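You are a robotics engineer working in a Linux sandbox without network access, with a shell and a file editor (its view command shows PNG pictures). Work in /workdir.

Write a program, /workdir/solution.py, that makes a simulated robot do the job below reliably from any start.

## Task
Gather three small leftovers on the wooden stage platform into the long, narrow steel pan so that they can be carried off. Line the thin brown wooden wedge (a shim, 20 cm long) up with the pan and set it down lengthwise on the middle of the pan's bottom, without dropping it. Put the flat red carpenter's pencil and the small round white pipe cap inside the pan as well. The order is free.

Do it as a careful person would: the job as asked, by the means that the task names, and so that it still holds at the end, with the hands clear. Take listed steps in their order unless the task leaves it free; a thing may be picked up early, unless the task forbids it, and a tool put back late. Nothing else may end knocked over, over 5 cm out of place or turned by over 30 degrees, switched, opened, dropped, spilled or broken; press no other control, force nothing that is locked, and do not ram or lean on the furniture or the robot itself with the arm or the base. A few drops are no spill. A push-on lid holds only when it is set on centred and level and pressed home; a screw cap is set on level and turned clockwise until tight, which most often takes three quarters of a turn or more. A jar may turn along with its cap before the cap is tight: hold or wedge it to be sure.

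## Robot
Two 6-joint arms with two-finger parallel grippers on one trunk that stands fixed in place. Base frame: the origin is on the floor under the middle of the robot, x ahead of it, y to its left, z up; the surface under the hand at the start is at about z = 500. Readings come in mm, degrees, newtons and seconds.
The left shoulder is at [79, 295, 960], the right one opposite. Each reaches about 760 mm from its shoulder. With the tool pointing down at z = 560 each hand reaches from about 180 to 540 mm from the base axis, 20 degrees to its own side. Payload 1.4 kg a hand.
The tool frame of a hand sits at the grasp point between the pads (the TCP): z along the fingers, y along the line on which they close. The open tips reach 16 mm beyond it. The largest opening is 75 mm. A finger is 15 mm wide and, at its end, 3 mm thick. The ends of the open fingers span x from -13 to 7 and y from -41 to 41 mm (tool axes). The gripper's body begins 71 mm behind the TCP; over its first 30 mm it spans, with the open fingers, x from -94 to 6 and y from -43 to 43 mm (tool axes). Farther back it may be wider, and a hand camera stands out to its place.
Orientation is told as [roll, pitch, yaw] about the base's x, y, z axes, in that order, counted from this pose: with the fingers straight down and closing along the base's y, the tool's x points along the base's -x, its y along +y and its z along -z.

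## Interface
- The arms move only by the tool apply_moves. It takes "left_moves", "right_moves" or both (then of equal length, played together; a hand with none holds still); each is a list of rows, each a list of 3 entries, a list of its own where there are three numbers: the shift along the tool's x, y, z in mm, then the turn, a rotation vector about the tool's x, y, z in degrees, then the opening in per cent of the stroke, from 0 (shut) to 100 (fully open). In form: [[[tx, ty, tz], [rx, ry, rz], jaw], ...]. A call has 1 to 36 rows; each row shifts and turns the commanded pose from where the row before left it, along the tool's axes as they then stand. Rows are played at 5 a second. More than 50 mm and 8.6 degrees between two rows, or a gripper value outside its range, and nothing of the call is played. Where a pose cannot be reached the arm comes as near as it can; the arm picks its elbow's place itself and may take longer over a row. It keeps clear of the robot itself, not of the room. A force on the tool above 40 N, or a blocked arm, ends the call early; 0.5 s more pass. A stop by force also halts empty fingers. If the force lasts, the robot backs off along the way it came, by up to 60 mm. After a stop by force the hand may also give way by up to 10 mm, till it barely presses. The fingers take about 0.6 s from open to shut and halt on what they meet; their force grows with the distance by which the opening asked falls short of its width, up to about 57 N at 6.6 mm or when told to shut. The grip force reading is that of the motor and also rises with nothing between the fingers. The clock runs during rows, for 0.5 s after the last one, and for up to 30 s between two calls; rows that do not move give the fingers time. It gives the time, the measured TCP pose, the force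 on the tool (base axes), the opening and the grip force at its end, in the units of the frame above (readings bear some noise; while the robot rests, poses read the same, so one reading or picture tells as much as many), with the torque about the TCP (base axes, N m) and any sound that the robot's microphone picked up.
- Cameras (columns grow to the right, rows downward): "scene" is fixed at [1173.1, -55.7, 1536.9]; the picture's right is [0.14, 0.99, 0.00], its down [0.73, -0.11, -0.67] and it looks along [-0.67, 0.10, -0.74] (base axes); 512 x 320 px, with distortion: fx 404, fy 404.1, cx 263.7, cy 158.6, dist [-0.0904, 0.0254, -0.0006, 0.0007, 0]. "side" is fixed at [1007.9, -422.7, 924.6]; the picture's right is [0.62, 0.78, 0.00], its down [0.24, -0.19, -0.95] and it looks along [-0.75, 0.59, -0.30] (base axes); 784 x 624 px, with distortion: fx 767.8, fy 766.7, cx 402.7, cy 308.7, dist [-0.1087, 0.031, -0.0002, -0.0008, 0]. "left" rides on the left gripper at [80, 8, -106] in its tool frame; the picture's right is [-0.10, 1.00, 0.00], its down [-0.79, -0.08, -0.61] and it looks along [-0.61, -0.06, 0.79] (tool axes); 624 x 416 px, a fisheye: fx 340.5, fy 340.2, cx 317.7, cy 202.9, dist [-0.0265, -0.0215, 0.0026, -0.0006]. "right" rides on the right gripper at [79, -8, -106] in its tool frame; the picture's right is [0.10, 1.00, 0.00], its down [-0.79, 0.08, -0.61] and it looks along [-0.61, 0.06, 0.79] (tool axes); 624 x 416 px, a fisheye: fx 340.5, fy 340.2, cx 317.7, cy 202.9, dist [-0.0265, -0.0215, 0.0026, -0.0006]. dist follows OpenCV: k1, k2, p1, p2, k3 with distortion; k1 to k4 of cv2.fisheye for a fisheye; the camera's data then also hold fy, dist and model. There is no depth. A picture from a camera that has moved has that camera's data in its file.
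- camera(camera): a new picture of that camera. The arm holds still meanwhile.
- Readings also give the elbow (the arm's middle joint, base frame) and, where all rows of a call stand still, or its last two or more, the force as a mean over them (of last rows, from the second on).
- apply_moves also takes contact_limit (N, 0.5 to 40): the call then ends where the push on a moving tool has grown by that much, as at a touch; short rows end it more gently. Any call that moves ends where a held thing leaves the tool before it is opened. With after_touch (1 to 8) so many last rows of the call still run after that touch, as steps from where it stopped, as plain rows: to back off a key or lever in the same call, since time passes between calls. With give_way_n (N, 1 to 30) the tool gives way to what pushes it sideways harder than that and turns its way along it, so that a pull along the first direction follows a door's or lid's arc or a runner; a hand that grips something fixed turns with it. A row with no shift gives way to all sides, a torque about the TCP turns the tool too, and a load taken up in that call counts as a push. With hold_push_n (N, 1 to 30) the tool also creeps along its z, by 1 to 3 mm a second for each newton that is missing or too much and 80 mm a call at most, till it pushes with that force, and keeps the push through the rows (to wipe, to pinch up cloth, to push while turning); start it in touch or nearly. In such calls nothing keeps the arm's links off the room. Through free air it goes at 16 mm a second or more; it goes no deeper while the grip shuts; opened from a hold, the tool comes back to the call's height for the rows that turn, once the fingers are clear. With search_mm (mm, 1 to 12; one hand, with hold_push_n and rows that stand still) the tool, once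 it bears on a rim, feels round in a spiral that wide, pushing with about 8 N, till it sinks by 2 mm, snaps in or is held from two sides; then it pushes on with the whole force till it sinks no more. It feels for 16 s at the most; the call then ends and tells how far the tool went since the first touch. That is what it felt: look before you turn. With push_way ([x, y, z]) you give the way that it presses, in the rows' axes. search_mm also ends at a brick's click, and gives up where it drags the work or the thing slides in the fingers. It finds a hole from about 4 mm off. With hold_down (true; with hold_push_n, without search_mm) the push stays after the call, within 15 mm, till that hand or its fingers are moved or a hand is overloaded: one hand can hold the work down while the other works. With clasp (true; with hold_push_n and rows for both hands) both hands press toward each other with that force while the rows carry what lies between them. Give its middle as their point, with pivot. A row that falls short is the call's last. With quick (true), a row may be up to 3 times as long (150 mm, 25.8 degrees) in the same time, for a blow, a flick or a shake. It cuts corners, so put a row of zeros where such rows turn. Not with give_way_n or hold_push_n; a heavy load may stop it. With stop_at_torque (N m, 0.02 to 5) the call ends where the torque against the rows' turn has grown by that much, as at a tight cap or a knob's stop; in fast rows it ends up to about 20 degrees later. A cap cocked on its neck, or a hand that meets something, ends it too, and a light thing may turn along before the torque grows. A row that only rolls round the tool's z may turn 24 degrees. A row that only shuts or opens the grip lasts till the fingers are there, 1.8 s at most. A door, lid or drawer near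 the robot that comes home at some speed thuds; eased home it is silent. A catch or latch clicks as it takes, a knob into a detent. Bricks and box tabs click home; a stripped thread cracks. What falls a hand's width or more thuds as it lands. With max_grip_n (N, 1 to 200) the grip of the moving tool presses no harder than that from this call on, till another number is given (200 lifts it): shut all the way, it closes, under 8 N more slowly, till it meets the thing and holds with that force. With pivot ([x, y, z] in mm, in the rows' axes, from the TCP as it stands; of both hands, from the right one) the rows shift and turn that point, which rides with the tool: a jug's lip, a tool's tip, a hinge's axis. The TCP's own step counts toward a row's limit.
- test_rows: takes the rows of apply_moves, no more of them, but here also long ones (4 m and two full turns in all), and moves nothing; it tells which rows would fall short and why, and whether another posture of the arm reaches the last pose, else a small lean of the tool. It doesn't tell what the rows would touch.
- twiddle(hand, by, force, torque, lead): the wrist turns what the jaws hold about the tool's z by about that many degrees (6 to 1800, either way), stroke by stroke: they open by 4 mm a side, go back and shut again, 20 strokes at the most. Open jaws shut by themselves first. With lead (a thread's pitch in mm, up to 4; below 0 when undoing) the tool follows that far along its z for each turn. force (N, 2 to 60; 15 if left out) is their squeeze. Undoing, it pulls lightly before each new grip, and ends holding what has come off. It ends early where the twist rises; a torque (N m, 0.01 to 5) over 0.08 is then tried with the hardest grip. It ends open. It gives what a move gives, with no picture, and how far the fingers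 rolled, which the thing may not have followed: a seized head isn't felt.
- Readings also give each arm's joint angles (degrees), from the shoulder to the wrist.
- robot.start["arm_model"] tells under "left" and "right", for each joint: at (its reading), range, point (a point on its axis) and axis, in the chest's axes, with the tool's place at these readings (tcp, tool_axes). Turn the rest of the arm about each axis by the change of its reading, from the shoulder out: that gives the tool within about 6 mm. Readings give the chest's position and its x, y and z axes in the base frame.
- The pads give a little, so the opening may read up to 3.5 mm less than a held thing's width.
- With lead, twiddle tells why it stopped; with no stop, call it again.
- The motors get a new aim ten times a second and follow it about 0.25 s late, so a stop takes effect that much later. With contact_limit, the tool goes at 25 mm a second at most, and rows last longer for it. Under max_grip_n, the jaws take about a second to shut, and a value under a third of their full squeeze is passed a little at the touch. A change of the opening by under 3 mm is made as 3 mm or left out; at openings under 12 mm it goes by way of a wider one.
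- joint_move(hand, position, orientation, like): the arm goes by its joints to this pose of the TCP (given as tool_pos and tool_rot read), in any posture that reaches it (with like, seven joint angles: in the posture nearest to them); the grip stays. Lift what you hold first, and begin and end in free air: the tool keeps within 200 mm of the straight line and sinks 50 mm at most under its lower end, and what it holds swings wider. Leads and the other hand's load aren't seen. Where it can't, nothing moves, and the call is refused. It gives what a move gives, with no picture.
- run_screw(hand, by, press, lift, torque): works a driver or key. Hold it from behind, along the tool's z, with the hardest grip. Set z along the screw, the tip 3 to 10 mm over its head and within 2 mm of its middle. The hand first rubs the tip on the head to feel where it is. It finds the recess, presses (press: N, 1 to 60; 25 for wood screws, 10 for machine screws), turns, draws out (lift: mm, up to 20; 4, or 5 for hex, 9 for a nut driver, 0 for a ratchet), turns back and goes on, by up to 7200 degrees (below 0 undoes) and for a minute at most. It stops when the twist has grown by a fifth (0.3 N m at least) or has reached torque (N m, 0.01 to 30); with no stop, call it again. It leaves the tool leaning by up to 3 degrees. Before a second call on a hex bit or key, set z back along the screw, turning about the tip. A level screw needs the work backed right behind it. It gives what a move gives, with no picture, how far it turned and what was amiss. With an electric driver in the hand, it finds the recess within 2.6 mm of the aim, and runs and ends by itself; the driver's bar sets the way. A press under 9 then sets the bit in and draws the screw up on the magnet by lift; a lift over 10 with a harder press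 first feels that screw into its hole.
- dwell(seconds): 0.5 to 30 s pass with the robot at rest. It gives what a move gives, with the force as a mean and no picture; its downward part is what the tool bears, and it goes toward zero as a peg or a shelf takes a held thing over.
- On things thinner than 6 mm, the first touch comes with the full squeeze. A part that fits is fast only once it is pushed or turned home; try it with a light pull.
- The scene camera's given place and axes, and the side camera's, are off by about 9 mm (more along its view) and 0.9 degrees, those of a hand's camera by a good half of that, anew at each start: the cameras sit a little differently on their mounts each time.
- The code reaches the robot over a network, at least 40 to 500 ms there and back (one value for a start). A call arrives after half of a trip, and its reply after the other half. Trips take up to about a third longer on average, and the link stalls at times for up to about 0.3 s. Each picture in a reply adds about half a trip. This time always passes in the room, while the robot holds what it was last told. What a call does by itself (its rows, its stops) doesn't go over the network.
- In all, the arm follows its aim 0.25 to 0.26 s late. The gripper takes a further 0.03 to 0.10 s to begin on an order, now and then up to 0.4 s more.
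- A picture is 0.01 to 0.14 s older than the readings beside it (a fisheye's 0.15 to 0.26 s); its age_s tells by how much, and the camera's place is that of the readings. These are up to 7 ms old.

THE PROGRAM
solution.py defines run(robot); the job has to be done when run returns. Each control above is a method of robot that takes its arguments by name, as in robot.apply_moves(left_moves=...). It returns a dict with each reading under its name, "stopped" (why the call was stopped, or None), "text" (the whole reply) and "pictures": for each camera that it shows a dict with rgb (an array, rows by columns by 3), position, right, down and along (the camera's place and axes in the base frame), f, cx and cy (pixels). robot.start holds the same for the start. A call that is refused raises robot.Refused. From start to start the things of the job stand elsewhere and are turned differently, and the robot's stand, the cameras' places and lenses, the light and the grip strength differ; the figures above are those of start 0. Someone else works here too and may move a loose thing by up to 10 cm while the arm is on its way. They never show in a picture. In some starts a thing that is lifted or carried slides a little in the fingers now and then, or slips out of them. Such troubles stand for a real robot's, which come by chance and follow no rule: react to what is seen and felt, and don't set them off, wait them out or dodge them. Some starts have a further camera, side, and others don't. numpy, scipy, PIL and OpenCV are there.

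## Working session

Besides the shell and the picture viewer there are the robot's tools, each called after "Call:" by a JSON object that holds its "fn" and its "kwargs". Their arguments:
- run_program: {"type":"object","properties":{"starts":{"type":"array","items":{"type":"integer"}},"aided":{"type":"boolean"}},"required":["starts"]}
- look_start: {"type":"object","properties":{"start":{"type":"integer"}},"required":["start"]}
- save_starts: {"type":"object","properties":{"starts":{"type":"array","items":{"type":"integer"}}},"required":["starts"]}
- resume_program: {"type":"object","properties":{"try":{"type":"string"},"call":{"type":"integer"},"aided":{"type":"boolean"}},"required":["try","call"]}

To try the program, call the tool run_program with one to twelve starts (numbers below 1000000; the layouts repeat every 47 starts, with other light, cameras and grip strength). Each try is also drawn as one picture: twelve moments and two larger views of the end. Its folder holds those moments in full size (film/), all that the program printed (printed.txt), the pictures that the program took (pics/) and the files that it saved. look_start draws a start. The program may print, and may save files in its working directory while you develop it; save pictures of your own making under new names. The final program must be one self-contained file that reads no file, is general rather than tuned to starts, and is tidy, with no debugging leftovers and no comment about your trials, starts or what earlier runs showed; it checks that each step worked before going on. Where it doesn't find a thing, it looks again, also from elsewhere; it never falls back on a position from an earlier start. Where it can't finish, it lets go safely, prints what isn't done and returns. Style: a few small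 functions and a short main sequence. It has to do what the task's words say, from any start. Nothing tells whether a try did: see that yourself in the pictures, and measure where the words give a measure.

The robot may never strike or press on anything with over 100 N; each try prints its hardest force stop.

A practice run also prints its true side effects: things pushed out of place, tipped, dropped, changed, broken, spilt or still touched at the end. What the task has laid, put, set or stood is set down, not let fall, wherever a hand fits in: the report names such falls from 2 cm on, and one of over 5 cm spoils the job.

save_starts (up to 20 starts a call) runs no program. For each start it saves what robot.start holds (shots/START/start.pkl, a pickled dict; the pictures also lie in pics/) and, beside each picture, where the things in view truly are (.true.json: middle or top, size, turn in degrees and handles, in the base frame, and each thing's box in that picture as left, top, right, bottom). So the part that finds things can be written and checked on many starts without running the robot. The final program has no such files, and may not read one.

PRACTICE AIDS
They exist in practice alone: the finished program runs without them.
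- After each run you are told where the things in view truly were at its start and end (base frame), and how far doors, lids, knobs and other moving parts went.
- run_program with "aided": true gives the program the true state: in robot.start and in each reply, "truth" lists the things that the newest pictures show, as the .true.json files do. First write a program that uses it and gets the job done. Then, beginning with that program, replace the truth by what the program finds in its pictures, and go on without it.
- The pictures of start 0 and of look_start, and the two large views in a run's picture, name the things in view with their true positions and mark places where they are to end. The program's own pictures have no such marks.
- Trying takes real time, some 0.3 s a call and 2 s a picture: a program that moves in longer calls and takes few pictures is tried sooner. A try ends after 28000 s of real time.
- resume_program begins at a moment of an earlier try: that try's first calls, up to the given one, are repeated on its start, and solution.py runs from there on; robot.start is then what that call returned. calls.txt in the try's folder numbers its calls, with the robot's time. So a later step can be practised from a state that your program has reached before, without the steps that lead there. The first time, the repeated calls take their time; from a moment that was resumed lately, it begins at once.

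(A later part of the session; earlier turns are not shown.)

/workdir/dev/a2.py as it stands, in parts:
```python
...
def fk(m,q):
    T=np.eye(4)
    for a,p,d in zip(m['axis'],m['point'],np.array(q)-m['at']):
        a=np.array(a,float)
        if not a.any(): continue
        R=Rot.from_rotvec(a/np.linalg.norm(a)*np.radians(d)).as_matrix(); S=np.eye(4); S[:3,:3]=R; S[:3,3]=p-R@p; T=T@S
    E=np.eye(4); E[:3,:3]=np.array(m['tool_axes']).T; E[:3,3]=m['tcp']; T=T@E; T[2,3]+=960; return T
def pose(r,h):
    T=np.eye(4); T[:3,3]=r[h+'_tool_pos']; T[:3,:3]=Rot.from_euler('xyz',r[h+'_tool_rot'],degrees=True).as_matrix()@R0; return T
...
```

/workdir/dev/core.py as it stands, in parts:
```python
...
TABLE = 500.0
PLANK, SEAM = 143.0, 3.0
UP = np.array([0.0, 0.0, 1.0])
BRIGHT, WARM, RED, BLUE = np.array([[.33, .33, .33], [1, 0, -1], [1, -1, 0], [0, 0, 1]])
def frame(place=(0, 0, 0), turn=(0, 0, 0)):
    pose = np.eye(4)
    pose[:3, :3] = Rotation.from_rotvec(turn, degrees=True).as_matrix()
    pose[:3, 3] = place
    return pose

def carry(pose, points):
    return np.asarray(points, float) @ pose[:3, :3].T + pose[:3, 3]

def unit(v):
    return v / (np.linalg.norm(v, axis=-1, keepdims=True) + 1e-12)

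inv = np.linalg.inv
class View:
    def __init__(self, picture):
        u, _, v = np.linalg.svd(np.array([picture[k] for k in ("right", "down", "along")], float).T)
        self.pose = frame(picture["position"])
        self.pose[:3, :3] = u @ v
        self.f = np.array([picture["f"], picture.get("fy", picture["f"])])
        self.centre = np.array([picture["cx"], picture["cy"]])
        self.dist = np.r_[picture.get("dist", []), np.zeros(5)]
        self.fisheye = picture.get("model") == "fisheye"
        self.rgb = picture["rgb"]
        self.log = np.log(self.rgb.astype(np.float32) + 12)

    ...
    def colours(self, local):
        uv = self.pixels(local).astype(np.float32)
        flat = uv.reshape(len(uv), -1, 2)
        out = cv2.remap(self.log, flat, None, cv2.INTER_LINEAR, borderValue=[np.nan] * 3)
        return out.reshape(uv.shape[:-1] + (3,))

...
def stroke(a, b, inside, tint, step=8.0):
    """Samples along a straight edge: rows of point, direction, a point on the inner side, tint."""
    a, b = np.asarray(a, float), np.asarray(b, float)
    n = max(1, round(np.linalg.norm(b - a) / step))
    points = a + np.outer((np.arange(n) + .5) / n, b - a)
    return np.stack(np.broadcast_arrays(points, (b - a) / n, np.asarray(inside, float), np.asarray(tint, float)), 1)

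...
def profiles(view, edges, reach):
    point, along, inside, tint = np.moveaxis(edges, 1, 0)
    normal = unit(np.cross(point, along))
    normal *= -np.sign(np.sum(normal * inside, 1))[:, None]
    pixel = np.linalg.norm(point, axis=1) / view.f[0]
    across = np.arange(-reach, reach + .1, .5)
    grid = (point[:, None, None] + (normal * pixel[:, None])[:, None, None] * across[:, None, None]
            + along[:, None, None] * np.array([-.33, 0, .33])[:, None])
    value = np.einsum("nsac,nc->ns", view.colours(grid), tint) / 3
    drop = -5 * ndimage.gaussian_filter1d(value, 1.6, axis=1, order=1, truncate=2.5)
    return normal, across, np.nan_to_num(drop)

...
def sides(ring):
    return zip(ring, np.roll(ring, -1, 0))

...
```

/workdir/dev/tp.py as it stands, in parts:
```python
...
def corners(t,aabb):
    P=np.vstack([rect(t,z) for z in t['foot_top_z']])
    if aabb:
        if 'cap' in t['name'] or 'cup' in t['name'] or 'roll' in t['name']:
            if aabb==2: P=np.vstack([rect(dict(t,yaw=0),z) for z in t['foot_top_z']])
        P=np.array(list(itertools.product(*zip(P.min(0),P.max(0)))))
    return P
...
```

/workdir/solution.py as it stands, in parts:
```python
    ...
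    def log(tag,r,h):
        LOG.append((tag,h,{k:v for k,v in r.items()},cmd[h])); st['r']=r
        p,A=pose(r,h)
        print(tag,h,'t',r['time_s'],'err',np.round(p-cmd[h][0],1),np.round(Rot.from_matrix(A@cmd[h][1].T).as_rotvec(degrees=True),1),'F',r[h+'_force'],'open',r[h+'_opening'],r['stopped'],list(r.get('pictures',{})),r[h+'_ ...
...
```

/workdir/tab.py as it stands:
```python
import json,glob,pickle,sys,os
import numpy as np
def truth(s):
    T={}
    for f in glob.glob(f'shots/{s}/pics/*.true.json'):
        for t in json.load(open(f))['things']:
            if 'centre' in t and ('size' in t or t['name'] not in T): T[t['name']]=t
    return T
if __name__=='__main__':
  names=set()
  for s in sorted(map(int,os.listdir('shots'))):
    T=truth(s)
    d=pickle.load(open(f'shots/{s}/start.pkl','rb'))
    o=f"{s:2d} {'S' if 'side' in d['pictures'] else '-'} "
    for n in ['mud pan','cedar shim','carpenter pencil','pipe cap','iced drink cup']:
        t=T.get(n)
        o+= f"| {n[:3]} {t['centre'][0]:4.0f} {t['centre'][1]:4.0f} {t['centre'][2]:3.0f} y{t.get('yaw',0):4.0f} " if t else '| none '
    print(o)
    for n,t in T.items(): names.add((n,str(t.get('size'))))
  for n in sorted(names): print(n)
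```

```bash
cd /workdir
sed -i 's/PLANK, SEAM = 143.0, 3.0/PLANK, SEAM = 143.75, 3.0/' dev/core.py
cat >> dev/core.py <<'E'

CELL = 2.0

def overhead(views, low, high, z, tint, floor, cell=CELL):
    """Mean over the views of the direction in which the tint falls, on a level grid; and where it is seen."""
    grid = np.stack(np.meshgrid(np.arange(low[0], high[0], cell / 2), np.arange(low[1], high[1], cell / 2), [z],
                                indexing="ij"), -1)[:, :, 0]
    total, seen, paint = 0, 0, 0
    for view in views:
        colour = view.colours(carry(inv(view.pose), grid))
        value = cv2.GaussianBlur(np.float32(colour @ tint), (5, 5), 1.2)[::2, ::2]
        slope = -np.stack(np.gradient(value), -1) * 2
        valid = np.isfinite(slope[..., :1] + slope[..., 1:])
        slope = np.where(valid, slope, 0)
        total = total + slope / (np.linalg.norm(slope, axis=-1, keepdims=True) + floor)
        seen = seen + valid
        paint = paint + np.where(valid, np.nan_to_num(colour[::2, ::2]), 0)
    return np.float32(total / np.maximum(seen, 1)), np.float32(seen[..., 0] > 0), np.float32(paint / np.maximum(seen, 1))

def stencil(ring, yaw, cell=CELL, closed=True):
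    ring = carry(frame(turn=yaw * UP), ring)
    edges = np.concatenate([stroke(a, b, (0, 0, 0), BRIGHT, cell) for a, b in list(sides(ring))[:len(ring) - (not closed)]])
    half = int(np.abs(ring[:, :2]).max() / cell) + 2
    kernel = np.zeros((2 * half + 1, 2 * half + 1, 3), np.float32)
    i, j = (np.round(edges[:, 0, :2] / cell).astype(int) + half).T
    np.add.at(kernel, (i, j), np.c_[unit(np.cross(edges[:, 1], UP))[:, :2], np.ones(len(i))] / len(i))
    return kernel

def match(field, seen, ring, yaws, cell=CELL, closed=True):
    scores = []
    for yaw in yaws:
        kernel = stencil(ring, yaw, cell, closed)
        a, b, share = (cv2.filter2D(image, -1, kernel[..., k], borderType=cv2.BORDER_CONSTANT)
                       for k, image in enumerate((field[..., 0], field[..., 1], seen)))
        scores.append((a + b) / np.maximum(share, .6))
    return np.array(scores)
E
cat > dev/c1.py <<'E'
import sys,time; sys.path[:0]=['dev','.']
from b2 import *
def corner(v):
    low,high=np.array([100,-500]),np.array([900,500])
    f,seen,_=overhead([v],low,high,500,WARM,.1,6)
    f=cv2.GaussianBlur(f,(0,0),1)
    S=match(f,seen,np.array([[0,400,0],[0,0,0],[350,0,0.]]),[-3,-1.5,0,1.5,3],6,False)
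    k,i,j=np.unravel_index(S.argmax(),S.shape); return low+6*np.array([i,j]),S.max()
out={}
for s in range(52):
    d=pickle.load(open(f'shots/{s}/start.pkl','rb')); T=truth(s); cup=T['iced drink cup']['centre']; true=np.array([cup[0]-98.5,cup[1]-570]); o=f'{s:2d}'
    views={}
    for c in('scene','side','left','right'):
        v=View(d['pictures'][c]); p,sc=corner(v); o+=f' | {c} {p-true} {sc:.2f}'
    if s<47: print(o)
E
time python3 dev/c1.py
```

```text
 0 | scene [2.5 2. ] 0.59 | side [ -3.5 -34. ] 0.53 | left [-9.5 20. ] 0.61 | right [14.5  2. ] 0.60
 1 | scene [-23.5 -14. ] 0.55 | side [-11.5 -86. ] 0.54 | left [-23.5  -2. ] 0.63 | right [  0.5 -14. ] 0.63
 2 | scene [  2.5 -16. ] 0.59 | side [ -27.5 -100. ] 0.73 | left [-9.5 38. ] 0.63 | right [-3.5 20. ] 0.61
 3 | scene [-19.5  -8. ] 0.60 | side [ 10.5 -38. ] 0.48 | left [ 4.5 -8. ] 0.62 | right [10.5  4. ] 0.59
 4 | scene [-11.5  -4. ] 0.55 | side [ 6.5 -4. ] 0.57 | left [ -5.5 -34. ] 0.63 | right [12.5 14. ] 0.62
 5 | scene [-25.5 -18. ] 0.59 | side [424.5 252. ] 0.47 | left [ 34.5 -42. ] 0.43 | right [292.5  12. ] 0.46
 6 | scene [  2.5 -12. ] 0.57 | side [ -3.5 -12. ] 0.57 | left [ -3.5 450. ] 0.62 | right [-21.5  -6. ] 0.62
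 7 | scene [ 0.5 -2. ] 0.57 | side [-5.5  4. ] 0.58 | left [ 18.5 -44. ] 0.60 | right [ 12.5 -20. ] 0.58
 8 | scene [ 6.5 -4. ] 0.60 | side [396.5 278. ] 0.46 | left [-35.5 440. ] 0.57 | right [-5.5 32. ] 0.62
 9 | scene [16.5  2. ] 0.57 | side [ 22.5 -34. ] 0.60 | left [64.5 32. ] 0.45 | right [280.5  20. ] 0.42
10 | scene [-15.5  14. ] 0.56 | side [  2.5 -46. ] 0.50 | left [-15.5 -34. ] 0.60 | right [8.5 8. ] 0.61
11 | scene [12.5  8. ] 0.58 | side [ -5.5 -28. ] 0.53 | left [ 18.5 -64. ] 0.60 | right [-5.5  2. ] 0.59
12 | scene [  2.5 -22. ] 0.61 | side [-21.5 -28. ] 0.43 | left [-15.5 -10. ] 0.62 | right [-21.5 482. ] 0.42
13 | scene [ -9.5 -10. ] 0.54 | side [  8.5 -16. ] 0.52 | left [-9.5 -4. ] 0.59 | right [2.5 8. ] 0.47
14 | scene [4.5 6. ] 0.60 | side [ 16.5 -78. ] 0.44 | left [16.5  6. ] 0.63 | right [10.5 12. ] 0.49
15 | scene [-1.5 -8. ] 0.58 | side [ -37.5 -110. ] 0.67 | left [ 22.5 -26. ] 0.59 | right [280.5  10. ] 0.40
16 | scene [ 8.5 -8. ] 0.52 | side [-9.5  4. ] 0.44 | left [-39.5  28. ] 0.59 | right [ 26.5 532. ] 0.53
17 | scene [-23.5 -20. ] 0.61 | side [ -5.5 -74. ] 0.53 | left [ 12.5 -32. ] 0.62 | right [ 0.5 -8. ] 0.57
18 | scene [  6.5 -18. ] 0.63 | side [-5.5 -6. ] 0.55 | left [ 18.5 510. ] 0.58 | right [-29.5 -12. ] 0.63
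19 | scene [14.5  4. ] 0.56 | side [398.5 244. ] 0.40 | left [ 14.5 -56. ] 0.53 | right [  2.5 508. ] 0.49
20 | scene [ -9.5 -32. ] 0.55 | side [ 8.5 10. ] 0.48 | left [ 20.5 -20. ] 0.57 | right [-15.5   4. ] 0.61
21 | scene [-11.5  -6. ] 0.58 | side [-17.5 -12. ] 0.52 | left [-23.5  -6. ] 0.58 | right [-5.5 12. ] 0.61
22 | scene [18.5  8. ] 0.61 | side [420.5 206. ] 0.54 | left [-11.5 500. ] 0.62 | right [-5.5  8. ] 0.49
23 | scene [6.5 0. ] 0.55 | side [408.5 282. ] 0.47 | left [384.5 300. ] 0.51 | right [-41.5   6. ] 0.55
24 | scene [ 32.5 -22. ] 0.58 | side [ 14.5 -46. ] 0.48 | left [-15.5   8. ] 0.54 | right [  2.5 506. ] 0.56
25 | scene [-11.5  12. ] 0.57 | side [ -5.5 -12. ] 0.52 | left [24.5 -6. ] 0.57 | right [-35.5 -18. ] 0.64
26 | scene [ -1.5 -22. ] 0.60 | side [  4.5 -94. ] 0.50 | left [ -7.5 -22. ] 0.58 | right [304.5   8. ] 0.42
27 | scene [-17.5  -4. ] 0.58 | side [-23.5 -94. ] 0.61 | left [-5.5  8. ] 0.63 | right [30.5 20. ] 0.60
28 | scene [-15.5 -10. ] 0.56 | side [416.5 278. ] 0.47 | left [-3.5  8. ] 0.50 | right [272.5   2. ] 0.43
29 | scene [ -3.5 -22. ] 0.50 | side [ 2.5 -4. ] 0.59 | left [-3.5  2. ] 0.54 | right [2.5 8. ] 0.61
30 | scene [-3.5  8. ] 0.54 | side [-3.5  2. ] 0.49 | left [ 8.5 14. ] 0.55 | right [ 8.5 20. ] 0.55
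31 | scene [-25.5  -6. ] 0.60 | side [424.5 234. ] 0.40 | left [424.5 312. ] 0.39 | right [-1.5 36. ] 0.58
32 | scene [-13.5   8. ] 0.52 | side [-1.5  2. ] 0.46 | left [  4.5 -16. ] 0.59 | right [274.5  32. ] 0.40
33 | scene [ 6.5 20. ] 0.59 | side [0.5 2. ] 0.48 | left [48.5 26. ] 0.57 | right [-23.5   2. ] 0.65
34 | scene [-31.5 -12. ] 0.56 | side [ 4.5 -6. ] 0.45 | left [-13.5  24. ] 0.56 | right [ 10.5 480. ] 0.57
35 | scene [-3.5  2. ] 0.55 | side [ -9.5 -70. ] 0.55 | left [2.5 8. ] 0.54 | right [ 2.5 20. ] 0.60
36 | scene [ -3.5 -10. ] 0.52 | side [-15.5  -4. ] 0.51 | left [8.5 8. ] 0.54 | right [-27.5 500. ] 0.54
37 | scene [-17.5   2. ] 0.57 | side [420.5 248. ] 0.47 | left [-53.5  38. ] 0.61 | right [-35.5 -10. ] 0.59
38 | scene [16.5  0. ] 0.57 | side [  4.5 -84. ] 0.55 | left [274.5 -24. ] 0.41 | right [280.5   0. ] 0.48
39 | scene [18.5 12. ] 0.53 | side [ -5.5 -60. ] 0.47 | left [-47.5 456. ] 0.53 | right [-29.5 -24. ] 0.61
40 | scene [-3.5  6. ] 0.52 | side [-45.5 -18. ] 0.43 | left [-39.5  30. ] 0.63 | right [-9.5 12. ] 0.60
41 | scene [14.5 -4. ] 0.59 | side [416.5 242. ] 0.44 | left [2.5 2. ] 0.63 | right [ -9.5 -16. ] 0.60
42 | scene [-19.5 -18. ] 0.62 | side [-19.5 -42. ] 0.41 | left [ 22.5 -18. ] 0.55 | right [-1.5 30. ] 0.56
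43 | scene [-15.5  -2. ] 0.57 | side [ -9.5 -20. ] 0.48 | left [-15.5  28. ] 0.62 | right [-33.5  -8. ] 0.59
44 | scene [ -9.5 -18. ] 0.59 | side [  8.5 -54. ] 0.43 | left [14.5 30. ] 0.63 | right [-39.5  -6. ] 0.54
45 | scene [38.5 22. ] 0.55 | side [  2.5 -38. ] 0.45 | left [ 2.5 16. ] 0.63 | right [ -3.5 520. ] 0.59
46 | scene [22.5  2. ] 0.57 | side [-13.5   2. ] 0.45 | left [10.5  8. ] 0.60 | right [16.5 -4. ] 0.47
real	0m12.665s
user	0m10.014s
sys	0m0.499s
```

```bash
cd /workdir; cat > dev/c2.py <<'E'
import sys,time; sys.path[:0]=['dev','.']
from b2 import *
from scipy.optimize import least_squares
st,LOG=pickle.load(open('runs/004_start0/log.pkl','rb')); m=st['arm_model']['right']
def ik(T,q):
    def f(q):
        D=inv(T)@fk(m,np.insert(q,2,0)); return np.r_[D[:3,3],3*Rotation.from_matrix(D[:3,:3]).as_rotvec(degrees=True)]
    return least_squares(f,q).x
prev=np.delete(m['at'],2)
for tag,h,r,cmd in LOG[:-6]:
    if 'right_tool_pos' not in r: continue
    q=ik(pose(r,'right'),np.delete(r['right_joint angles'],2)); T=frame(cmd[0]); T[:3,:3]=cmd[1]; qc=ik(T,q)
    print('moved',np.round(q-prev,1),'lag',qc-q); prev=q
E
python3 dev/c2.py
```

```text
moved [ 0.  -0.   0.1 -0.1  0.   0.1] lag [ 0.01 -0.02  0.03 -0.01  0.    0.01]
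moved [0. 0. 0. 0. 0. 0.] lag [ 0.01 -0.02  0.03 -0.01  0.    0.01]
moved [  0.4   8.8   7.8 -16.9  -0.    0.2] lag [ 0.09  0.53  0.63 -0.34  0.45  0.39]
moved [ 0.1  0.3 -0.1  0.1  0.2  0. ] lag [-0.04  0.27  0.71 -0.48  0.29  0.36]
moved [-0.  -0.   0.  -0.   0.   0.3] lag [-0.03  0.29  0.68 -0.46  0.28  0.07]
moved [ 3.6 -6.2 13.5 -6.   0.   3.4] lag [ 0.15 -0.86  1.13 -1.05  0.27  0.46]
moved [ -3.5  20.5 -13.6  -7.6  -0.   -3.3] lag [-0.12  0.66 -0.1  -0.64  0.27 -0.02]
moved [ 0.1 14.3 -7.2 -7.1 -0.   0.1] lag [-0.2   0.63 -0.1  -0.6   0.27 -0.1 ]
moved [  5.5   1.   -1.4   0.2   0.2 -53.7] lag [ 0.28 -0.06  0.46 -0.31  0.04 -0.42]
moved [ -8.7  -3.8  13.9  -9.2   0.1 110. ] lag [-0.27 -0.87  0.07 -0.01 -0.05  0.33]
moved [  2.7   3.  -13.1   9.1  -0.1 -56.2] lag [ 0.31  0.42  0.52 -0.66  0.07 -0.19]
moved [-0.   0.4 -0.8  0.4 -0.  -0. ] lag [ 0.13  0.38  0.36 -0.48  0.07 -0.37]
moved [-0.1  0.3 -0.7  0.5 -0.1 -0.2] lag [ 0.05  0.48  0.07 -0.36  0.12 -0.35]
moved [ 0.2  0.1 -0.7  0.5  0.1  0.1] lag [ 0.24  0.58  0.21 -0.51  0.07 -0.06]
moved [ 0.3  0.1 -0.2  0.   0.   0. ] lag [ 0.25  0.67 -0.2  -0.2   0.07  0.25]
moved [ -5.6 -13.6  30.5 -45.7   2.6 -26. ] lag [-0.51 -0.56 -0.12 -0.27 -0.54 -0.56]
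moved [ -5.7   8.4 -21.1   0.8  -3.1  -4.8] lag [-0.18  0.77 -0.48  0.61 -0.33 -0.3 ]
moved [  1.1   6.9 -13.7  47.3   0.7  20. ] lag [ 0.1   0.68 -0.55  0.33 -0.16  0.7 ]
```

```bash
cd /workdir; cat > dev/p1.py <<'E'
"""Gathers the shim, the pencil and the pipe cap into the steel pan.

Places are given in the platform's frame: the origin is the top of its near right corner, the axes are the base's.
The plank seams in each picture tell where the hand truly is, and things are found by their outlines.
"""
import cv2
import numpy as np
from numpy.linalg import inv, norm
from scipy import ndimage
from scipy.spatial.transform import Rotation

PLATFORM_Z, PLANK, SEAM = 500.0, 143.75, 3.0
PAN_FLOOR, PAN_RIM = 4.0, 78.0
X, Y, Z = np.eye(3)
BRIGHT, WARM, RED, BLUE = np.array([[.33, .33, .33], [1, 0, -1], [1, -1, 0], [0, 0, 1]])
FINGER_BACK = np.array([[5, .3, 15.7], [7, 2.1, 11.5], [7, 3.7, 0], [7, 6.5, -13], [7, 16, -34], [6.5, 22, -52]])
FINGER_FRONT = np.array([[5, .3, 15.7], [-8, 0, 15], [-14, 0, 5], [-26, .7, -8], [-40, 1.5, -24]])


# Geometry

def frame(place=(0, 0, 0), turn=(0, 0, 0)):
    """A pose from a place and a rotation vector in degrees."""
    pose = np.eye(4)
    pose[:3, :3] = Rotation.from_rotvec(turn, degrees=True).as_matrix()
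    pose[:3, 3] = place
    return pose


def lying(x, y, z, yaw):
    return frame((x, y, z), yaw * Z)


def yaw_of(pose):
    return np.degrees(np.arctan2(pose[1, 0], pose[0, 0]))


def carry(pose, points):
    return np.asarray(points, float) @ pose[:3, :3].T + pose[:3, 3]


def unit(v):
    return v / (norm(v, axis=-1, keepdims=True) + 1e-12)


def oblong(length, width, z):
    return np.array([[-1, -1, 1], [1, -1, 1], [1, 1, 1], [-1, 1, 1]]) * [length / 2, width / 2, z]


def circle(radius, z):
    angle = np.radians(np.arange(0, 360, 15))
    return np.c_[radius * np.cos(angle), radius * np.sin(angle), np.full(len(angle), z)]


def sides(ring):
    return list(zip(ring, np.roll(ring, -1, 0)))


# Outlines: each sample is a point, the step along the edge, a point on its inner side, and the tint that is
# stronger there (weights of log red, green and blue).

def stroke(a, b, inside, tint, step):
    a, b = np.asarray(a, float), np.asarray(b, float)
    n = max(1, round(norm(b - a) / step))
    points = a + np.outer((np.arange(n) + .5) / n, b - a)
    return np.stack(np.broadcast_arrays(points, (b - a) / n, np.asarray(inside, float), tint), 1)


def moved(pose, outline):
    out = outline.copy()
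    out[:, [0, 2]] = carry(pose, outline[:, [0, 2]])
    out[:, 1] = outline[:, 1] @ pose[:3, :3].T
    return out


def silhouette(corners, eye, tint):
    shadow = (corners[:, :2] - eye[:2]) / np.maximum(eye[2] - corners[:, 2:], 1)
    ring = corners[cv2.convexHull(np.float32(shadow), returnPoints=False)[:, 0]]
    return np.concatenate([stroke(a, b, corners.mean(0), tint, 6) for a, b in sides(ring)])


def platform_outline():
    parts = [stroke((0, 0, 0), 900 * Y, X, WARM, 12), stroke((0, 0, 0), 700 * X, Y, WARM, 12)]
    for far_edge in PLANK * np.arange(1, 5):
        for x, wood in ((far_edge - SEAM, -1), (far_edge, 1)):
            parts.append(stroke((x, 0, 0), (x, 900, 0), (x + wood, 0, 0), BRIGHT, 12))
    return np.concatenate(parts)


def finger_outline(opening):
    one = np.concatenate([stroke(a, b, (3, 2, -12), -BRIGHT, 3)
                          for line in (FINGER_BACK, FINGER_FRONT) for a, b in zip(line, line[1:])])
    one = moved(frame(Y * opening / 2), one)
    return np.r_[one, moved(np.diag([1., -1, 1, 1]), one)]


class Thing:
    """A convex thing, as level rings of corners; it is searched for by the ring in the middle."""

    def __init__(self, name, rings, tint, floor, yaws):
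        self.name, self.rings, self.tint, self.floor, self.yaws = name, rings, tint, floor, yaws
        self.corners = np.concatenate(rings)
        self.length, self.width, self.height = np.ptp(self.corners, axis=0)

    def outline(self, eye):
        if self is PAN:
            return np.concatenate([stroke(a, b, foot, -BRIGHT, 8)
                                   for (a, b), foot in zip(sides(self.rings[1]), self.rings[0])])
        return silhouette(np.concatenate(self.rings[-2:]), eye, self.tint)


PAN = Thing("pan", [oblong(274, 69, 0), oblong(308, 103, PAN_RIM)], -WARM, .08, range(-45, 46, 2))
SHIM = Thing("shim", [oblong(200, 34, 0), oblong(200, 34, 5)], WARM - .3 * BRIGHT, .04, range(0, 180, 2))
PENCIL = Thing("pencil", [oblong(148, 14, 0), oblong(148, 14, 7.5)], RED, .15, range(0, 180, 3))
CAP = Thing("cap", [circle(26, 0), circle(26, 29), circle(17, 36)], BLUE, .05, [0])


# Pictures

class View:
    """A picture with its lens and its camera's pose."""

    def __init__(self, picture):
        self.pose = frame(picture["position"])
        self.pose[:3, :3] = Rotation.from_matrix(np.array([picture[k] for k in ("right", "down", "along")]).T).as_matrix()
        self.focal = np.array([picture["f"], picture.get("fy", picture["f"])])
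        self.centre = np.array([picture["cx"], picture["cy"]])
        self.dist = np.r_[picture.get("dist", []), np.zeros(5)]
        self.fisheye = picture.get("model") == "fisheye"
        self.log = np.log(picture["rgb"].astype(np.float32) + 12)

    def pixels(self, local, field=1.0):
        x, y, z = np.moveaxis(local, -1, 0)
        k, angle = self.dist, np.arctan2(np.hypot(x, y), z)
        if self.fisheye:
            gain = angle * np.polyval([k[3], k[2], k[1], k[0], 1], angle ** 2) / (np.hypot(x, y) + 1e-9)
            u, v = x * gain, y * gain
        else:
            x, y = x / np.maximum(z, 1), y / np.maximum(z, 1)
            r2 = x * x + y * y
            gain = np.polyval([k[4], k[1], k[0], 1], r2)
            u = x * gain + 2 * k[2] * x * y + k[3] * (r2 + 2 * x * x)
            v = y * gain + 2 * k[3] * x * y + k[2] * (r2 + 2 * y * y)
        return np.where(angle[..., None] < field, np.stack([u, v], -1) * self.focal + self.centre, -99)

    def colours(self, local):
        """Log colours at points of the camera's frame; NaN where the picture doesn't show them."""
        uv = np.float32(self.pixels(local)).reshape(len(local), -1, 2)
        return cv2.remap(self.log, uv, None, cv2.INTER_LINEAR, borderValue=[np.nan] * 3).reshape(local.shape)

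    def hide(self, ring):
        border = np.concatenate([np.linspace(a, b, 8) for a, b in sides(ring)])
        mask = cv2.fillPoly(np.zeros(self.log.shape[:2], np.uint8), [np.int32(self.pixels(border, np.pi))], 1)
        self.log[cv2.dilate(mask, np.ones((5, 5))) > 0] = np.nan

    def hide_hand(self, mount, opening):
        root = [[7, 25, -60], [7, 25, -85], [-70, 0, -85], [-70, 1.5, -60]]
        finger = np.r_[FINGER_BACK, root, FINGER_FRONT[::-1]] + Y * opening / 2
        body = np.array([[7, -50, -60], [7, 50, -60], [7, 62, -110], [7, -62, -110]])
        for part in (finger, finger * [1, -1, 1], body):
            self.hide(carry(inv(mount), part))


def edge_profiles(view, outline, reach):
    """How much like an edge (0 to 1) the picture is at each pixel offset across each sample."""
    point, along, inside, tint = np.moveaxis(outline, 1, 0)
    normal = unit(np.cross(point, along))
    normal *= -np.sign(np.sum(normal * inside, 1, keepdims=True))
    pixel = normal * norm(point, axis=1, keepdims=True) / view.focal[0]
    offsets = np.arange(-reach, reach + .1, .5)
    grid = (point[:, None, None] + pixel[:, None, None] * offsets[:, None, None]
            + along[:, None, None] * np.array([[-.33], [0], [.33]]))
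    value = np.einsum("nsac,nc->ns", view.colours(grid), tint) / 3
    fall = np.nan_to_num(-8 * ndimage.gaussian_filter1d(value, 1.6, axis=1, order=1, truncate=2.5)).clip(0)
    return normal, offsets, fall / (fall + .15), np.isfinite(value[:, len(offsets) // 2])


def fit(view, model, prior, cov, reaches):
    """Lays model(state), an outline in the camera's frame, on the picture's edges.

    Returns the state, its covariance, and per sample 1 if it lies on an edge, 0 if not, NaN if it isn't shown.
    """
    state, stiffness = prior.copy(), inv(cov)
    for reach in reaches:
        normal, offsets, strength, shown = edge_profiles(view, model(state), reach + 2)
        jac = np.stack([np.sum(normal * unit(model(state + nudge)[:, 0]), 1) * view.focal[0] * 100
                        for nudge in np.eye(len(state)) / 100], 1)
        step, rows = np.zeros(len(state)), np.arange(len(jac))
        for window in np.geomspace(reach, max(reach / 5, .7), 7):
            near = np.exp(-.5 * ((offsets - (jac @ step)[:, None]) / (window + 1.5)) ** 2)
            best = np.argmax(strength * near, 1).clip(1, len(offsets) - 2)
            before, peak, after = (strength[rows, best + k] for k in (-1, 0, 1))
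            target = offsets[best] + np.clip((before - after) / np.minimum(before - 2 * peak + after, -1e-6), -1, 1) / 4
            for _ in range(2):
                weight = (peak / (1 + ((target - jac @ step) / window) ** 2)) ** 2 / (2 * window)
                hessian = stiffness + jac.T @ (jac * weight[:, None])
                step = np.linalg.solve(hessian, jac.T @ (weight * target) + stiffness @ (prior - state))
        state = state + step
    return state, inv(hessian), np.where(shown, (peak > .2) & (abs(target - jac @ step) < 1.5), np.nan)


def overhead(views, low, high, z, tint, floor, cell):
    """On a level grid: the direction in which the tint falls (mean over the views), and whether any view shows it."""
    axes = [np.arange(a, b, cell / 2) for a, b in zip(low, high)]
    grid = np.stack(np.meshgrid(*axes, [z], indexing="ij"), -1)[:, :, 0]
    total = seen = 0
    for view in views:
        value = cv2.GaussianBlur(np.float32(view.colours(carry(inv(view.pose), grid)) @ tint), (5, 5), 1.2)
        fall = -2 * np.stack(np.gradient(value[::2, ::2]), -1)
        seen = seen + np.isfinite(fall.sum(-1, keepdims=True))
        total = total + np.nan_to_num(fall / (norm(fall, axis=-1, keepdims=True) + floor))
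    return np.float32(np.dstack([total / np.maximum(seen, 1), seen > 0]))


def match(field, lines, yaw, cell):
    """For each grid place, how well the lines (anticlockwise round the inside) lie on the field's edges, up to 1."""
    outline = moved(frame(turn=yaw * Z), np.concatenate([stroke(a, b, Z, BRIGHT, cell) for a, b in lines]))
    half = int(abs(outline[:, 0, :2]).max() / cell) + 2
    kernel = np.zeros((2 * half + 1, 2 * half + 1, 3), np.float32)
    where = tuple((np.round(outline[:, 0, :2] / cell).astype(int) + half).T)
    np.add.at(kernel, where, (unit(np.cross(outline[:, 1], Z)) + Z) / len(outline))
    x, y, shown = (cv2.filter2D(field[..., k], -1, kernel[..., k], borderType=cv2.BORDER_CONSTANT) for k in range(3))
    return (x + y) / np.maximum(shown, .6)


def find_corner(view):
    """The platform's near right corner in the base frame."""
    low, cell = np.array([100, -500]), 6
    field = cv2.GaussianBlur(overhead([view], low, (900, 500), PLATFORM_Z, WARM, .1, cell), (0, 0), 1)
    score = np.max([match(field, [(400 * Y, 0 * Y), (0 * X, 350 * X)], yaw, cell) for yaw in (-3, -1.5, 0, 1.5, 3)], 0)
    return np.r_[low + cell * np.array(np.unravel_index(score.argmax(), score.shape)), PLATFORM_Z]


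def search(thing, views, low, high, z=0.0, cell=2.0):
    """The pose at which the thing's outline is seen best with its middle between low and high, and its score."""
    margin = np.ceil(thing.length / 2 / cell + 4)
    origin = np.array(low) - margin * cell
    field = overhead(views, origin, np.array(high) + margin * cell, z + thing.rings[1][0, 2], thing.tint, thing.floor, cell)
    inner = slice(int(margin), -int(margin))
    scores = np.array([match(field, sides(thing.rings[1]), yaw, cell)[inner, inner] for yaw in thing.yaws])
    k, i, j = np.unravel_index(scores.argmax(), scores.shape)
    return lying(low[0] + i * cell, low[1] + j * cell, z, thing.yaws[k]), scores.max(), scores
E
cat > dev/c3.py <<'E'
import sys,time,pickle; sys.path[:0]=['dev','.']
from p1 import *
from tab import truth
from a2 import pose,fk
np.set_printoptions(precision=1,suppress=True,linewidth=200)
NAMES={'pan':'mud pan','shim':'cedar shim','pencil':'carpenter pencil','cap':'pipe cap'}
PO=platform_outline()
def register(s):
    d=pickle.load(open(f'shots/{s}/start.pkl','rb')); views={}; o=''
    v=View(d['pictures']['scene']); c=find_corner(v); P0=frame(-c)@v.pose
    z,C,hit=fit(v,lambda z:moved(inv(frame(z[:3])@P0@frame(turn=z[3:])),PO),np.zeros(6),np.diag([15,15,10,1,1,1])**2.,(10,4)); v.pose=frame(z[:3])@P0@frame(turn=z[3:]); views['scene']=v; o+=f'scene {np.nanmean(hit):.2f}'
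    for h in('left','right'):
        v=View(d['pictures'][h]); M0=inv(pose(d,h))@v.pose; E=finger_edges=finger_outline(75.); m=d['arm_model'][h]
        zm,_,hit=fit(v,lambda z:moved(inv(frame(z)@M0),E),np.zeros(3),np.eye(3)*16,(30,12,4)); M=frame(zm)@M0; v.hide_hand(M,75.); o+=f' | {h} fing {np.nanmean(hit):.2f}'
        cam=lambda z:frame(-c-z[6:])@fk(m,m['at']+np.insert(z[:6],2,0))@M
        z,C,hit=fit(v,lambda z:moved(inv(cam(z)),PO),np.zeros(9),np.diag([2]*6+[20,20,3])**2.,(40,20,8,4)); v.pose=cam(z); views[h]=v; o+=f' tab {np.nanmean(hit):.2f} {z[:6]}'
    return views,o
if __name__=='__main__':
  A={}
  for s in range(52):
    A[s],o=register(s); print(s,o)
  pickle.dump({s:{k:(v.pose,np.packbits(np.isnan(v.log[...,0]))) for k,v in V.items()} for s,V in A.items()},open('dev/reg.pkl','wb'))
E
time python3 dev/c3.py
```

```text
0 scene 0.82 | left fing 0.97 tab 0.72 [-1.  -0.7 -0.2  0.4 -1.5  0.5] | right fing 0.99 tab 0.75 [-0.7 -0.1  0.4  1.6 -0.6  0.7]
1 scene 0.82 | left fing 0.97 tab 0.59 [ 0.8 -0.9 -0.1 -0.7  0.8  0.6] | right fing 0.99 tab 0.66 [-1.6  0.2  1.1  0.4 -2.3  1.2]
2 scene 0.84 | left fing 0.99 tab 0.75 [-0.6 -0.3 -0.2  0.1 -2.   1.1] | right fing 0.99 tab 0.75 [ 0.5 -0.   0.3  0.9  2.9 -1.3]
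3 scene 0.81 | left fing 0.88 tab 0.73 [ 0.5 -1.   0.3  1.2 -0.2 -0.3] | right fing 0.92 tab 0.73 [ 0.1 -0.9  0.2  0.6  1.2  0.1]
4 scene 0.82 | left fing 0.84 tab 0.69 [-0.4 -0.4  0.4  0.8  1.8  1.1] | right fing 0.99 tab 0.56 [-0.3  4.3  1.6 -2.9 -0.1 -0.4]
5 scene 0.85 | left fing 0.94 tab 0.68 [-1.6 -1.7 -0.4 -2.3  2.7  2.8] | right fing 0.83 tab 0.78 [-0.  -0.8  0.8  1.5  0.3 -0. ]
6 scene 0.82 | left fing 0.97 tab 0.67 [ 0.9  2.1  0.8 -3.1 -1.5 -0.9] | right fing 0.96 tab 0.67 [-0.5 -0.4 -0.1 -0.4  0.   0.2]
7 scene 0.83 | left fing 0.97 tab 0.66 [ 1.8  3.5  0.6 -3.8  2.1 -1.2] | right fing 0.97 tab 0.67 [-0.4 -0.4 -0.2 -0.3 -1.7  0.3]
8 scene 0.80 | left fing 0.94 tab 0.67 [ 1.2  0.2 -0.2 -0.6  2.1 -1.4] | right fing 0.94 tab 0.69 [-0.4  1.9  0.7 -1.5  2.9  0.4]
9 scene 0.85 | left fing 0.98 tab 0.69 [-1.9 -0.5 -0.5  0.2 -2.5  1.7] | right fing 0.97 tab 0.76 [ 0.6 -0.2  0.1  1.9  2.  -1.2]
10 scene 0.80 | left fing 1.00 tab 0.74 [-1.3  0.   0.8  0.7  2.3  1.1] | right fing 0.92 tab 0.73 [ 1.   0.2  0.7  1.3 -1.8 -0.6]
11 scene 0.81 | left fing 0.98 tab 0.59 [ 1.1  0.6 -0.1 -0.1  4.3 -1.5] | right fing 1.00 tab 0.64 [-0.5  2.   0.1 -2.3  0.1  1.5]
12 scene 0.78 | left fing 0.97 tab 0.75 [-0.5 -0.6 -0.3  0.3  0.7  1.8] | right fing 0.96 tab 0.71 [-1.1 -0.5 -0.4 -1.4 -0.6  0.8]
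13 scene 0.85 | left fing 0.88 tab 0.62 [ 0.9 -0.9 -0.3 -0.1  0.7 -0.3] | right fing 0.99 tab 0.69 [-0.1 -0.2  0.3 -0.   1.4 -0. ]
14 scene 0.84 | left fing 0.90 tab 0.73 [ 1.1 -0.2 -0.1  1.1 -0.9 -1.7] | right fing 0.97 tab 0.74 [-0.1  0.1  0.   0.6  2.1  0.6]
15 scene 0.79 | left fing 0.94 tab 0.73 [ 0.  -0.6  0.3  2.5  0.4 -0.2] | right fing 0.96 tab 0.73 [-1.  -0.5  0.   0.5  1.1  1.1]
16 scene 0.80 | left fing 0.89 tab 0.67 [-0.3 -1.1 -1.2 -2.3 -0.3  1.1] | right fing 0.96 tab 0.66 [ 1.   0.   0.2  0.8  1.8 -1.8]
17 scene 0.85 | left fing 0.98 tab 0.75 [ 1.3 -0.6  0.5  0.7  0.9 -0.6] | right fing 0.96 tab 0.71 [-0.8 -0.7  0.3 -0.3 -1.5 -0.1]
18 scene 0.81 | left fing 0.99 tab 0.64 [-1.8  2.9  1.  -1.9 -5.2  1.7] | right fing 0.97 tab 0.69 [-1.4 -0.6 -0.4 -0.6  0.7  1.2]
19 scene 0.84 | left fing 0.97 tab 0.72 [ 0.3  1.1  0.3  0.1  2.6 -0.7] | right fing 0.92 tab 0.75 [-0.8 -0.1  0.   1.2 -0.8  1. ]
20 scene 0.77 | left fing 0.91 tab 0.74 [ 3.  -0.2 -0.3  0.1  2.5 -1.7] | right fing 1.00 tab 0.67 [-0.3  0.8  0.6 -2.3  1.6 -0.6]
21 scene 0.81 | left fing 0.98 tab 0.71 [-0.7  1.1  0.6 -2.2 -0.7  1.1] | right fing 1.00 tab 0.60 [-0.8  0.4  0.9  0.5 -1.2  0.6]
22 scene 0.82 | left fing 0.92 tab 0.65 [ 1.   2.7  0.6 -3.  -0.1 -2.7] | right fing 0.91 tab 0.65 [-0.5  0.1 -0.5 -0.4  2.5  1.4]
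23 scene 0.82 | left fing 0.89 tab 0.62 [ 2.9 -1.  -0.9 -2.  -2.1 -3.6] | right fing 1.00 tab 0.57 [ 0.6  0.1 -0.1 -0.4  2.7 -0.9]
24 scene 0.78 | left fing 0.98 tab 0.71 [-0.6 -0.2 -0.7  0.9 -0.1  1.3] | right fing 0.98 tab 0.70 [-1.   0.1 -0.5 -0.6 -0.6 -0.8]
25 scene 0.83 | left fing 1.00 tab 0.64 [ 1.3  2.7  0.4 -3.7  0.1 -2.1] | right fing 1.00 tab 0.59 [ 0.5 -0.9 -0.7 -1.7 -0.4  0.9]
26 scene 0.76 | left fing 0.98 tab 0.72 [-0.  -0.7 -0.1  1.4  0.9  0.7] | right fing 0.96 tab 0.74 [-0.8 -0.6  0.6  2.  -1.3 -0.5]
27 scene 0.86 | left fing 0.88 tab 0.69 [ 0.2 -0.8  0.1  0.1 -0.1  0. ] | right fing 0.99 tab 0.69 [-1.3  3.4  1.9 -2.3  0.7  1.7]
28 scene 0.84 | left fing 0.97 tab 0.71 [-0.8 -1.  -0.3 -0.5 -0.1  1.5] | right fing 0.92 tab 0.68 [ 0.1 -0.5  0.1 -0.5  1.5  0.5]
29 scene 0.78 | left fing 0.97 tab 0.73 [ 0.3 -0.9 -0.9 -1.7  0.3  0.8] | right fing 0.99 tab 0.72 [ 0.2  0.2  0.4 -0.4  0.4 -1.3]
30 scene 0.82 | left fing 1.00 tab 0.70 [ 0.1  0.9  0.6 -2.5 -0.7 -0.9] | right fing 0.98 tab 0.72 [-0.5  0.5  0.8  1.9  1.4  1.1]
31 scene 0.82 | left fing 0.97 tab 0.70 [ 1.4 -1.2  0.2  0.2  1.4 -1.6] | right fing 1.00 tab 0.70 [ 0.6 -0.2  1.1  1.8  1.2 -0.4]
32 scene 0.73 | left fing 0.82 tab 0.72 [ 0.7 -1.3 -0.2  0.   1.7 -1.1] | right fing 0.99 tab 0.71 [ 1.3 -0.3  0.6  1.7  4.3 -0.5]
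33 scene 0.84 | left fing 0.97 tab 0.78 [ 1.1  1.4  0.8  0.1 -2.4 -2.9] | right fing 0.99 tab 0.65 [ 1.1  0.9 -0.2 -1.   0.2 -0.5]
34 scene 0.79 | left fing 0.97 tab 0.73 [-1.6 -1.1  0.5  2.1 -1.3  2. ] | right fing 1.00 tab 0.73 [-0.4 -0.4  1.   1.1 -0.1  1.1]
35 scene 0.86 | left fing 0.97 tab 0.73 [-0.1  0.8  0.6 -0.4 -1.5 -0.3] | right fing 0.98 tab 0.74 [ 1.   0.1  0.4  0.6  2.1 -0.9]
36 scene 0.83 | left fing 0.98 tab 0.69 [ 1.1 -0.9 -0.7 -1.4 -0.3 -1.3] | right fing 1.00 tab 0.70 [-1.4 -0.5 -0.2 -0.6  0.   1.9]
37 scene 0.85 | left fing 0.96 tab 0.59 [-0.6 -2.  -0.8 -1.9 -0.7  1.3] | right fing 0.99 tab 0.62 [ 2.2 -1.5 -0.4 -0.   0.5 -2. ]
38 scene 0.85 | left fing 0.99 tab 0.69 [-1.3 -0.2  0.2  2.2  0.4  1.5] | right fing 0.91 tab 0.77 [-0.4 -0.2 -0.4 -0.   1.1  0.4]
39 scene 0.82 | left fing 0.94 tab 0.64 [ 0.6 -0.4 -0.9 -2.1  2.2 -1.4] | right fing 0.99 tab 0.63 [ 1.8 -0.7 -1.1 -0.8 -0.7 -2. ]
40 scene 0.75 | left fing 0.99 tab 0.64 [-1.6 -0.6 -0.2 -0.9 -0.9  1.5] | right fing 0.98 tab 0.74 [ 1.3  0.   0.  -0.1  1.6 -0.9]
41 scene 0.82 | left fing 1.00 tab 0.71 [ 0.3 -0.7 -0.5  0.3 -0.  -0.7] | right fing 0.97 tab 0.72 [ 0.4  0.4 -0.2 -0.9 -1.7 -0.9]
42 scene 0.76 | left fing 0.98 tab 0.67 [ 0.3 -0.8  0.7  2.5  1.1  0.3] | right fing 0.98 tab 0.68 [ 0.3 -0.4  1.   1.8  3.1 -0.4]
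43 scene 0.85 | left fing 0.83 tab 0.70 [ 0.4 -0.6 -0.3 -1.5  0.7  0.7] | right fing 0.93 tab 0.66 [ 2.  -1.8 -0.7 -0.4  0.8 -1.9]
44 scene 0.81 | left fing 0.99 tab 0.69 [ 0.5 -0.7  0.2  1.1 -1.9 -0.1] | right fing 0.98 tab 0.65 [ 0.  -1.  -0.5 -1.6  1.9  0.4]
45 scene 0.80 | left fing 0.90 tab 0.66 [-0.5  0.1 -0.7 -0.6  0.2 -1.4] | right fing 0.91 tab 0.71 [ 0.5  1.6 -0.7 -2.5  0.7  0.1]
46 scene 0.87 | left fing 0.92 tab 0.78 [ 0.  -0.5 -0.5  1.  -0.6 -1.1] | right fing 0.94 tab 0.74 [-0.9 -0.4 -0.7  0.3 -0.   1. ]
47 scene 0.83 | left fing 0.99 tab 0.67 [-0.9 -0.8  0.1  0.3 -1.2  0.5] | right fing 0.96 tab 0.75 [-0.8  0.8  0.7 -0.  -0.9  1.5]
48 scene 0.58 | left fing 0.93 tab 0.35 [-1.5 -2.3 -0.9 -1.7  1.5  2.5] | right fing 0.96 tab 0.49 [ 0.6 -1.3 -1.3 -0.6  8.  -2.6]
49 scene 0.80 | left fing 0.98 tab 0.68 [-0.9 -0.4 -0.5  0.7 -1.3  1. ] | right fing 0.97 tab 0.74 [ 0.5  0.1  0.1  1.1  3.  -1.8]
50 scene 0.84 | left fing 0.96 tab 0.69 [-0.7 -0.7  0.   1.3  0.5 -1.6] | right fing 1.00 tab 0.72 [ 1.  -0.2 -0.8  0.3  1.3  0.2]
51 scene 0.74 | left fing 1.00 tab 0.51 [ 0.1  1.2  0.  -0.9 -2.  -0.7] | right fing 1.00 tab 0.74 [-1.8  0.3  1.3  2.1  0.2 -1.4]
real	0m16.127s
user	0m14.509s
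sys	0m1.641s
```

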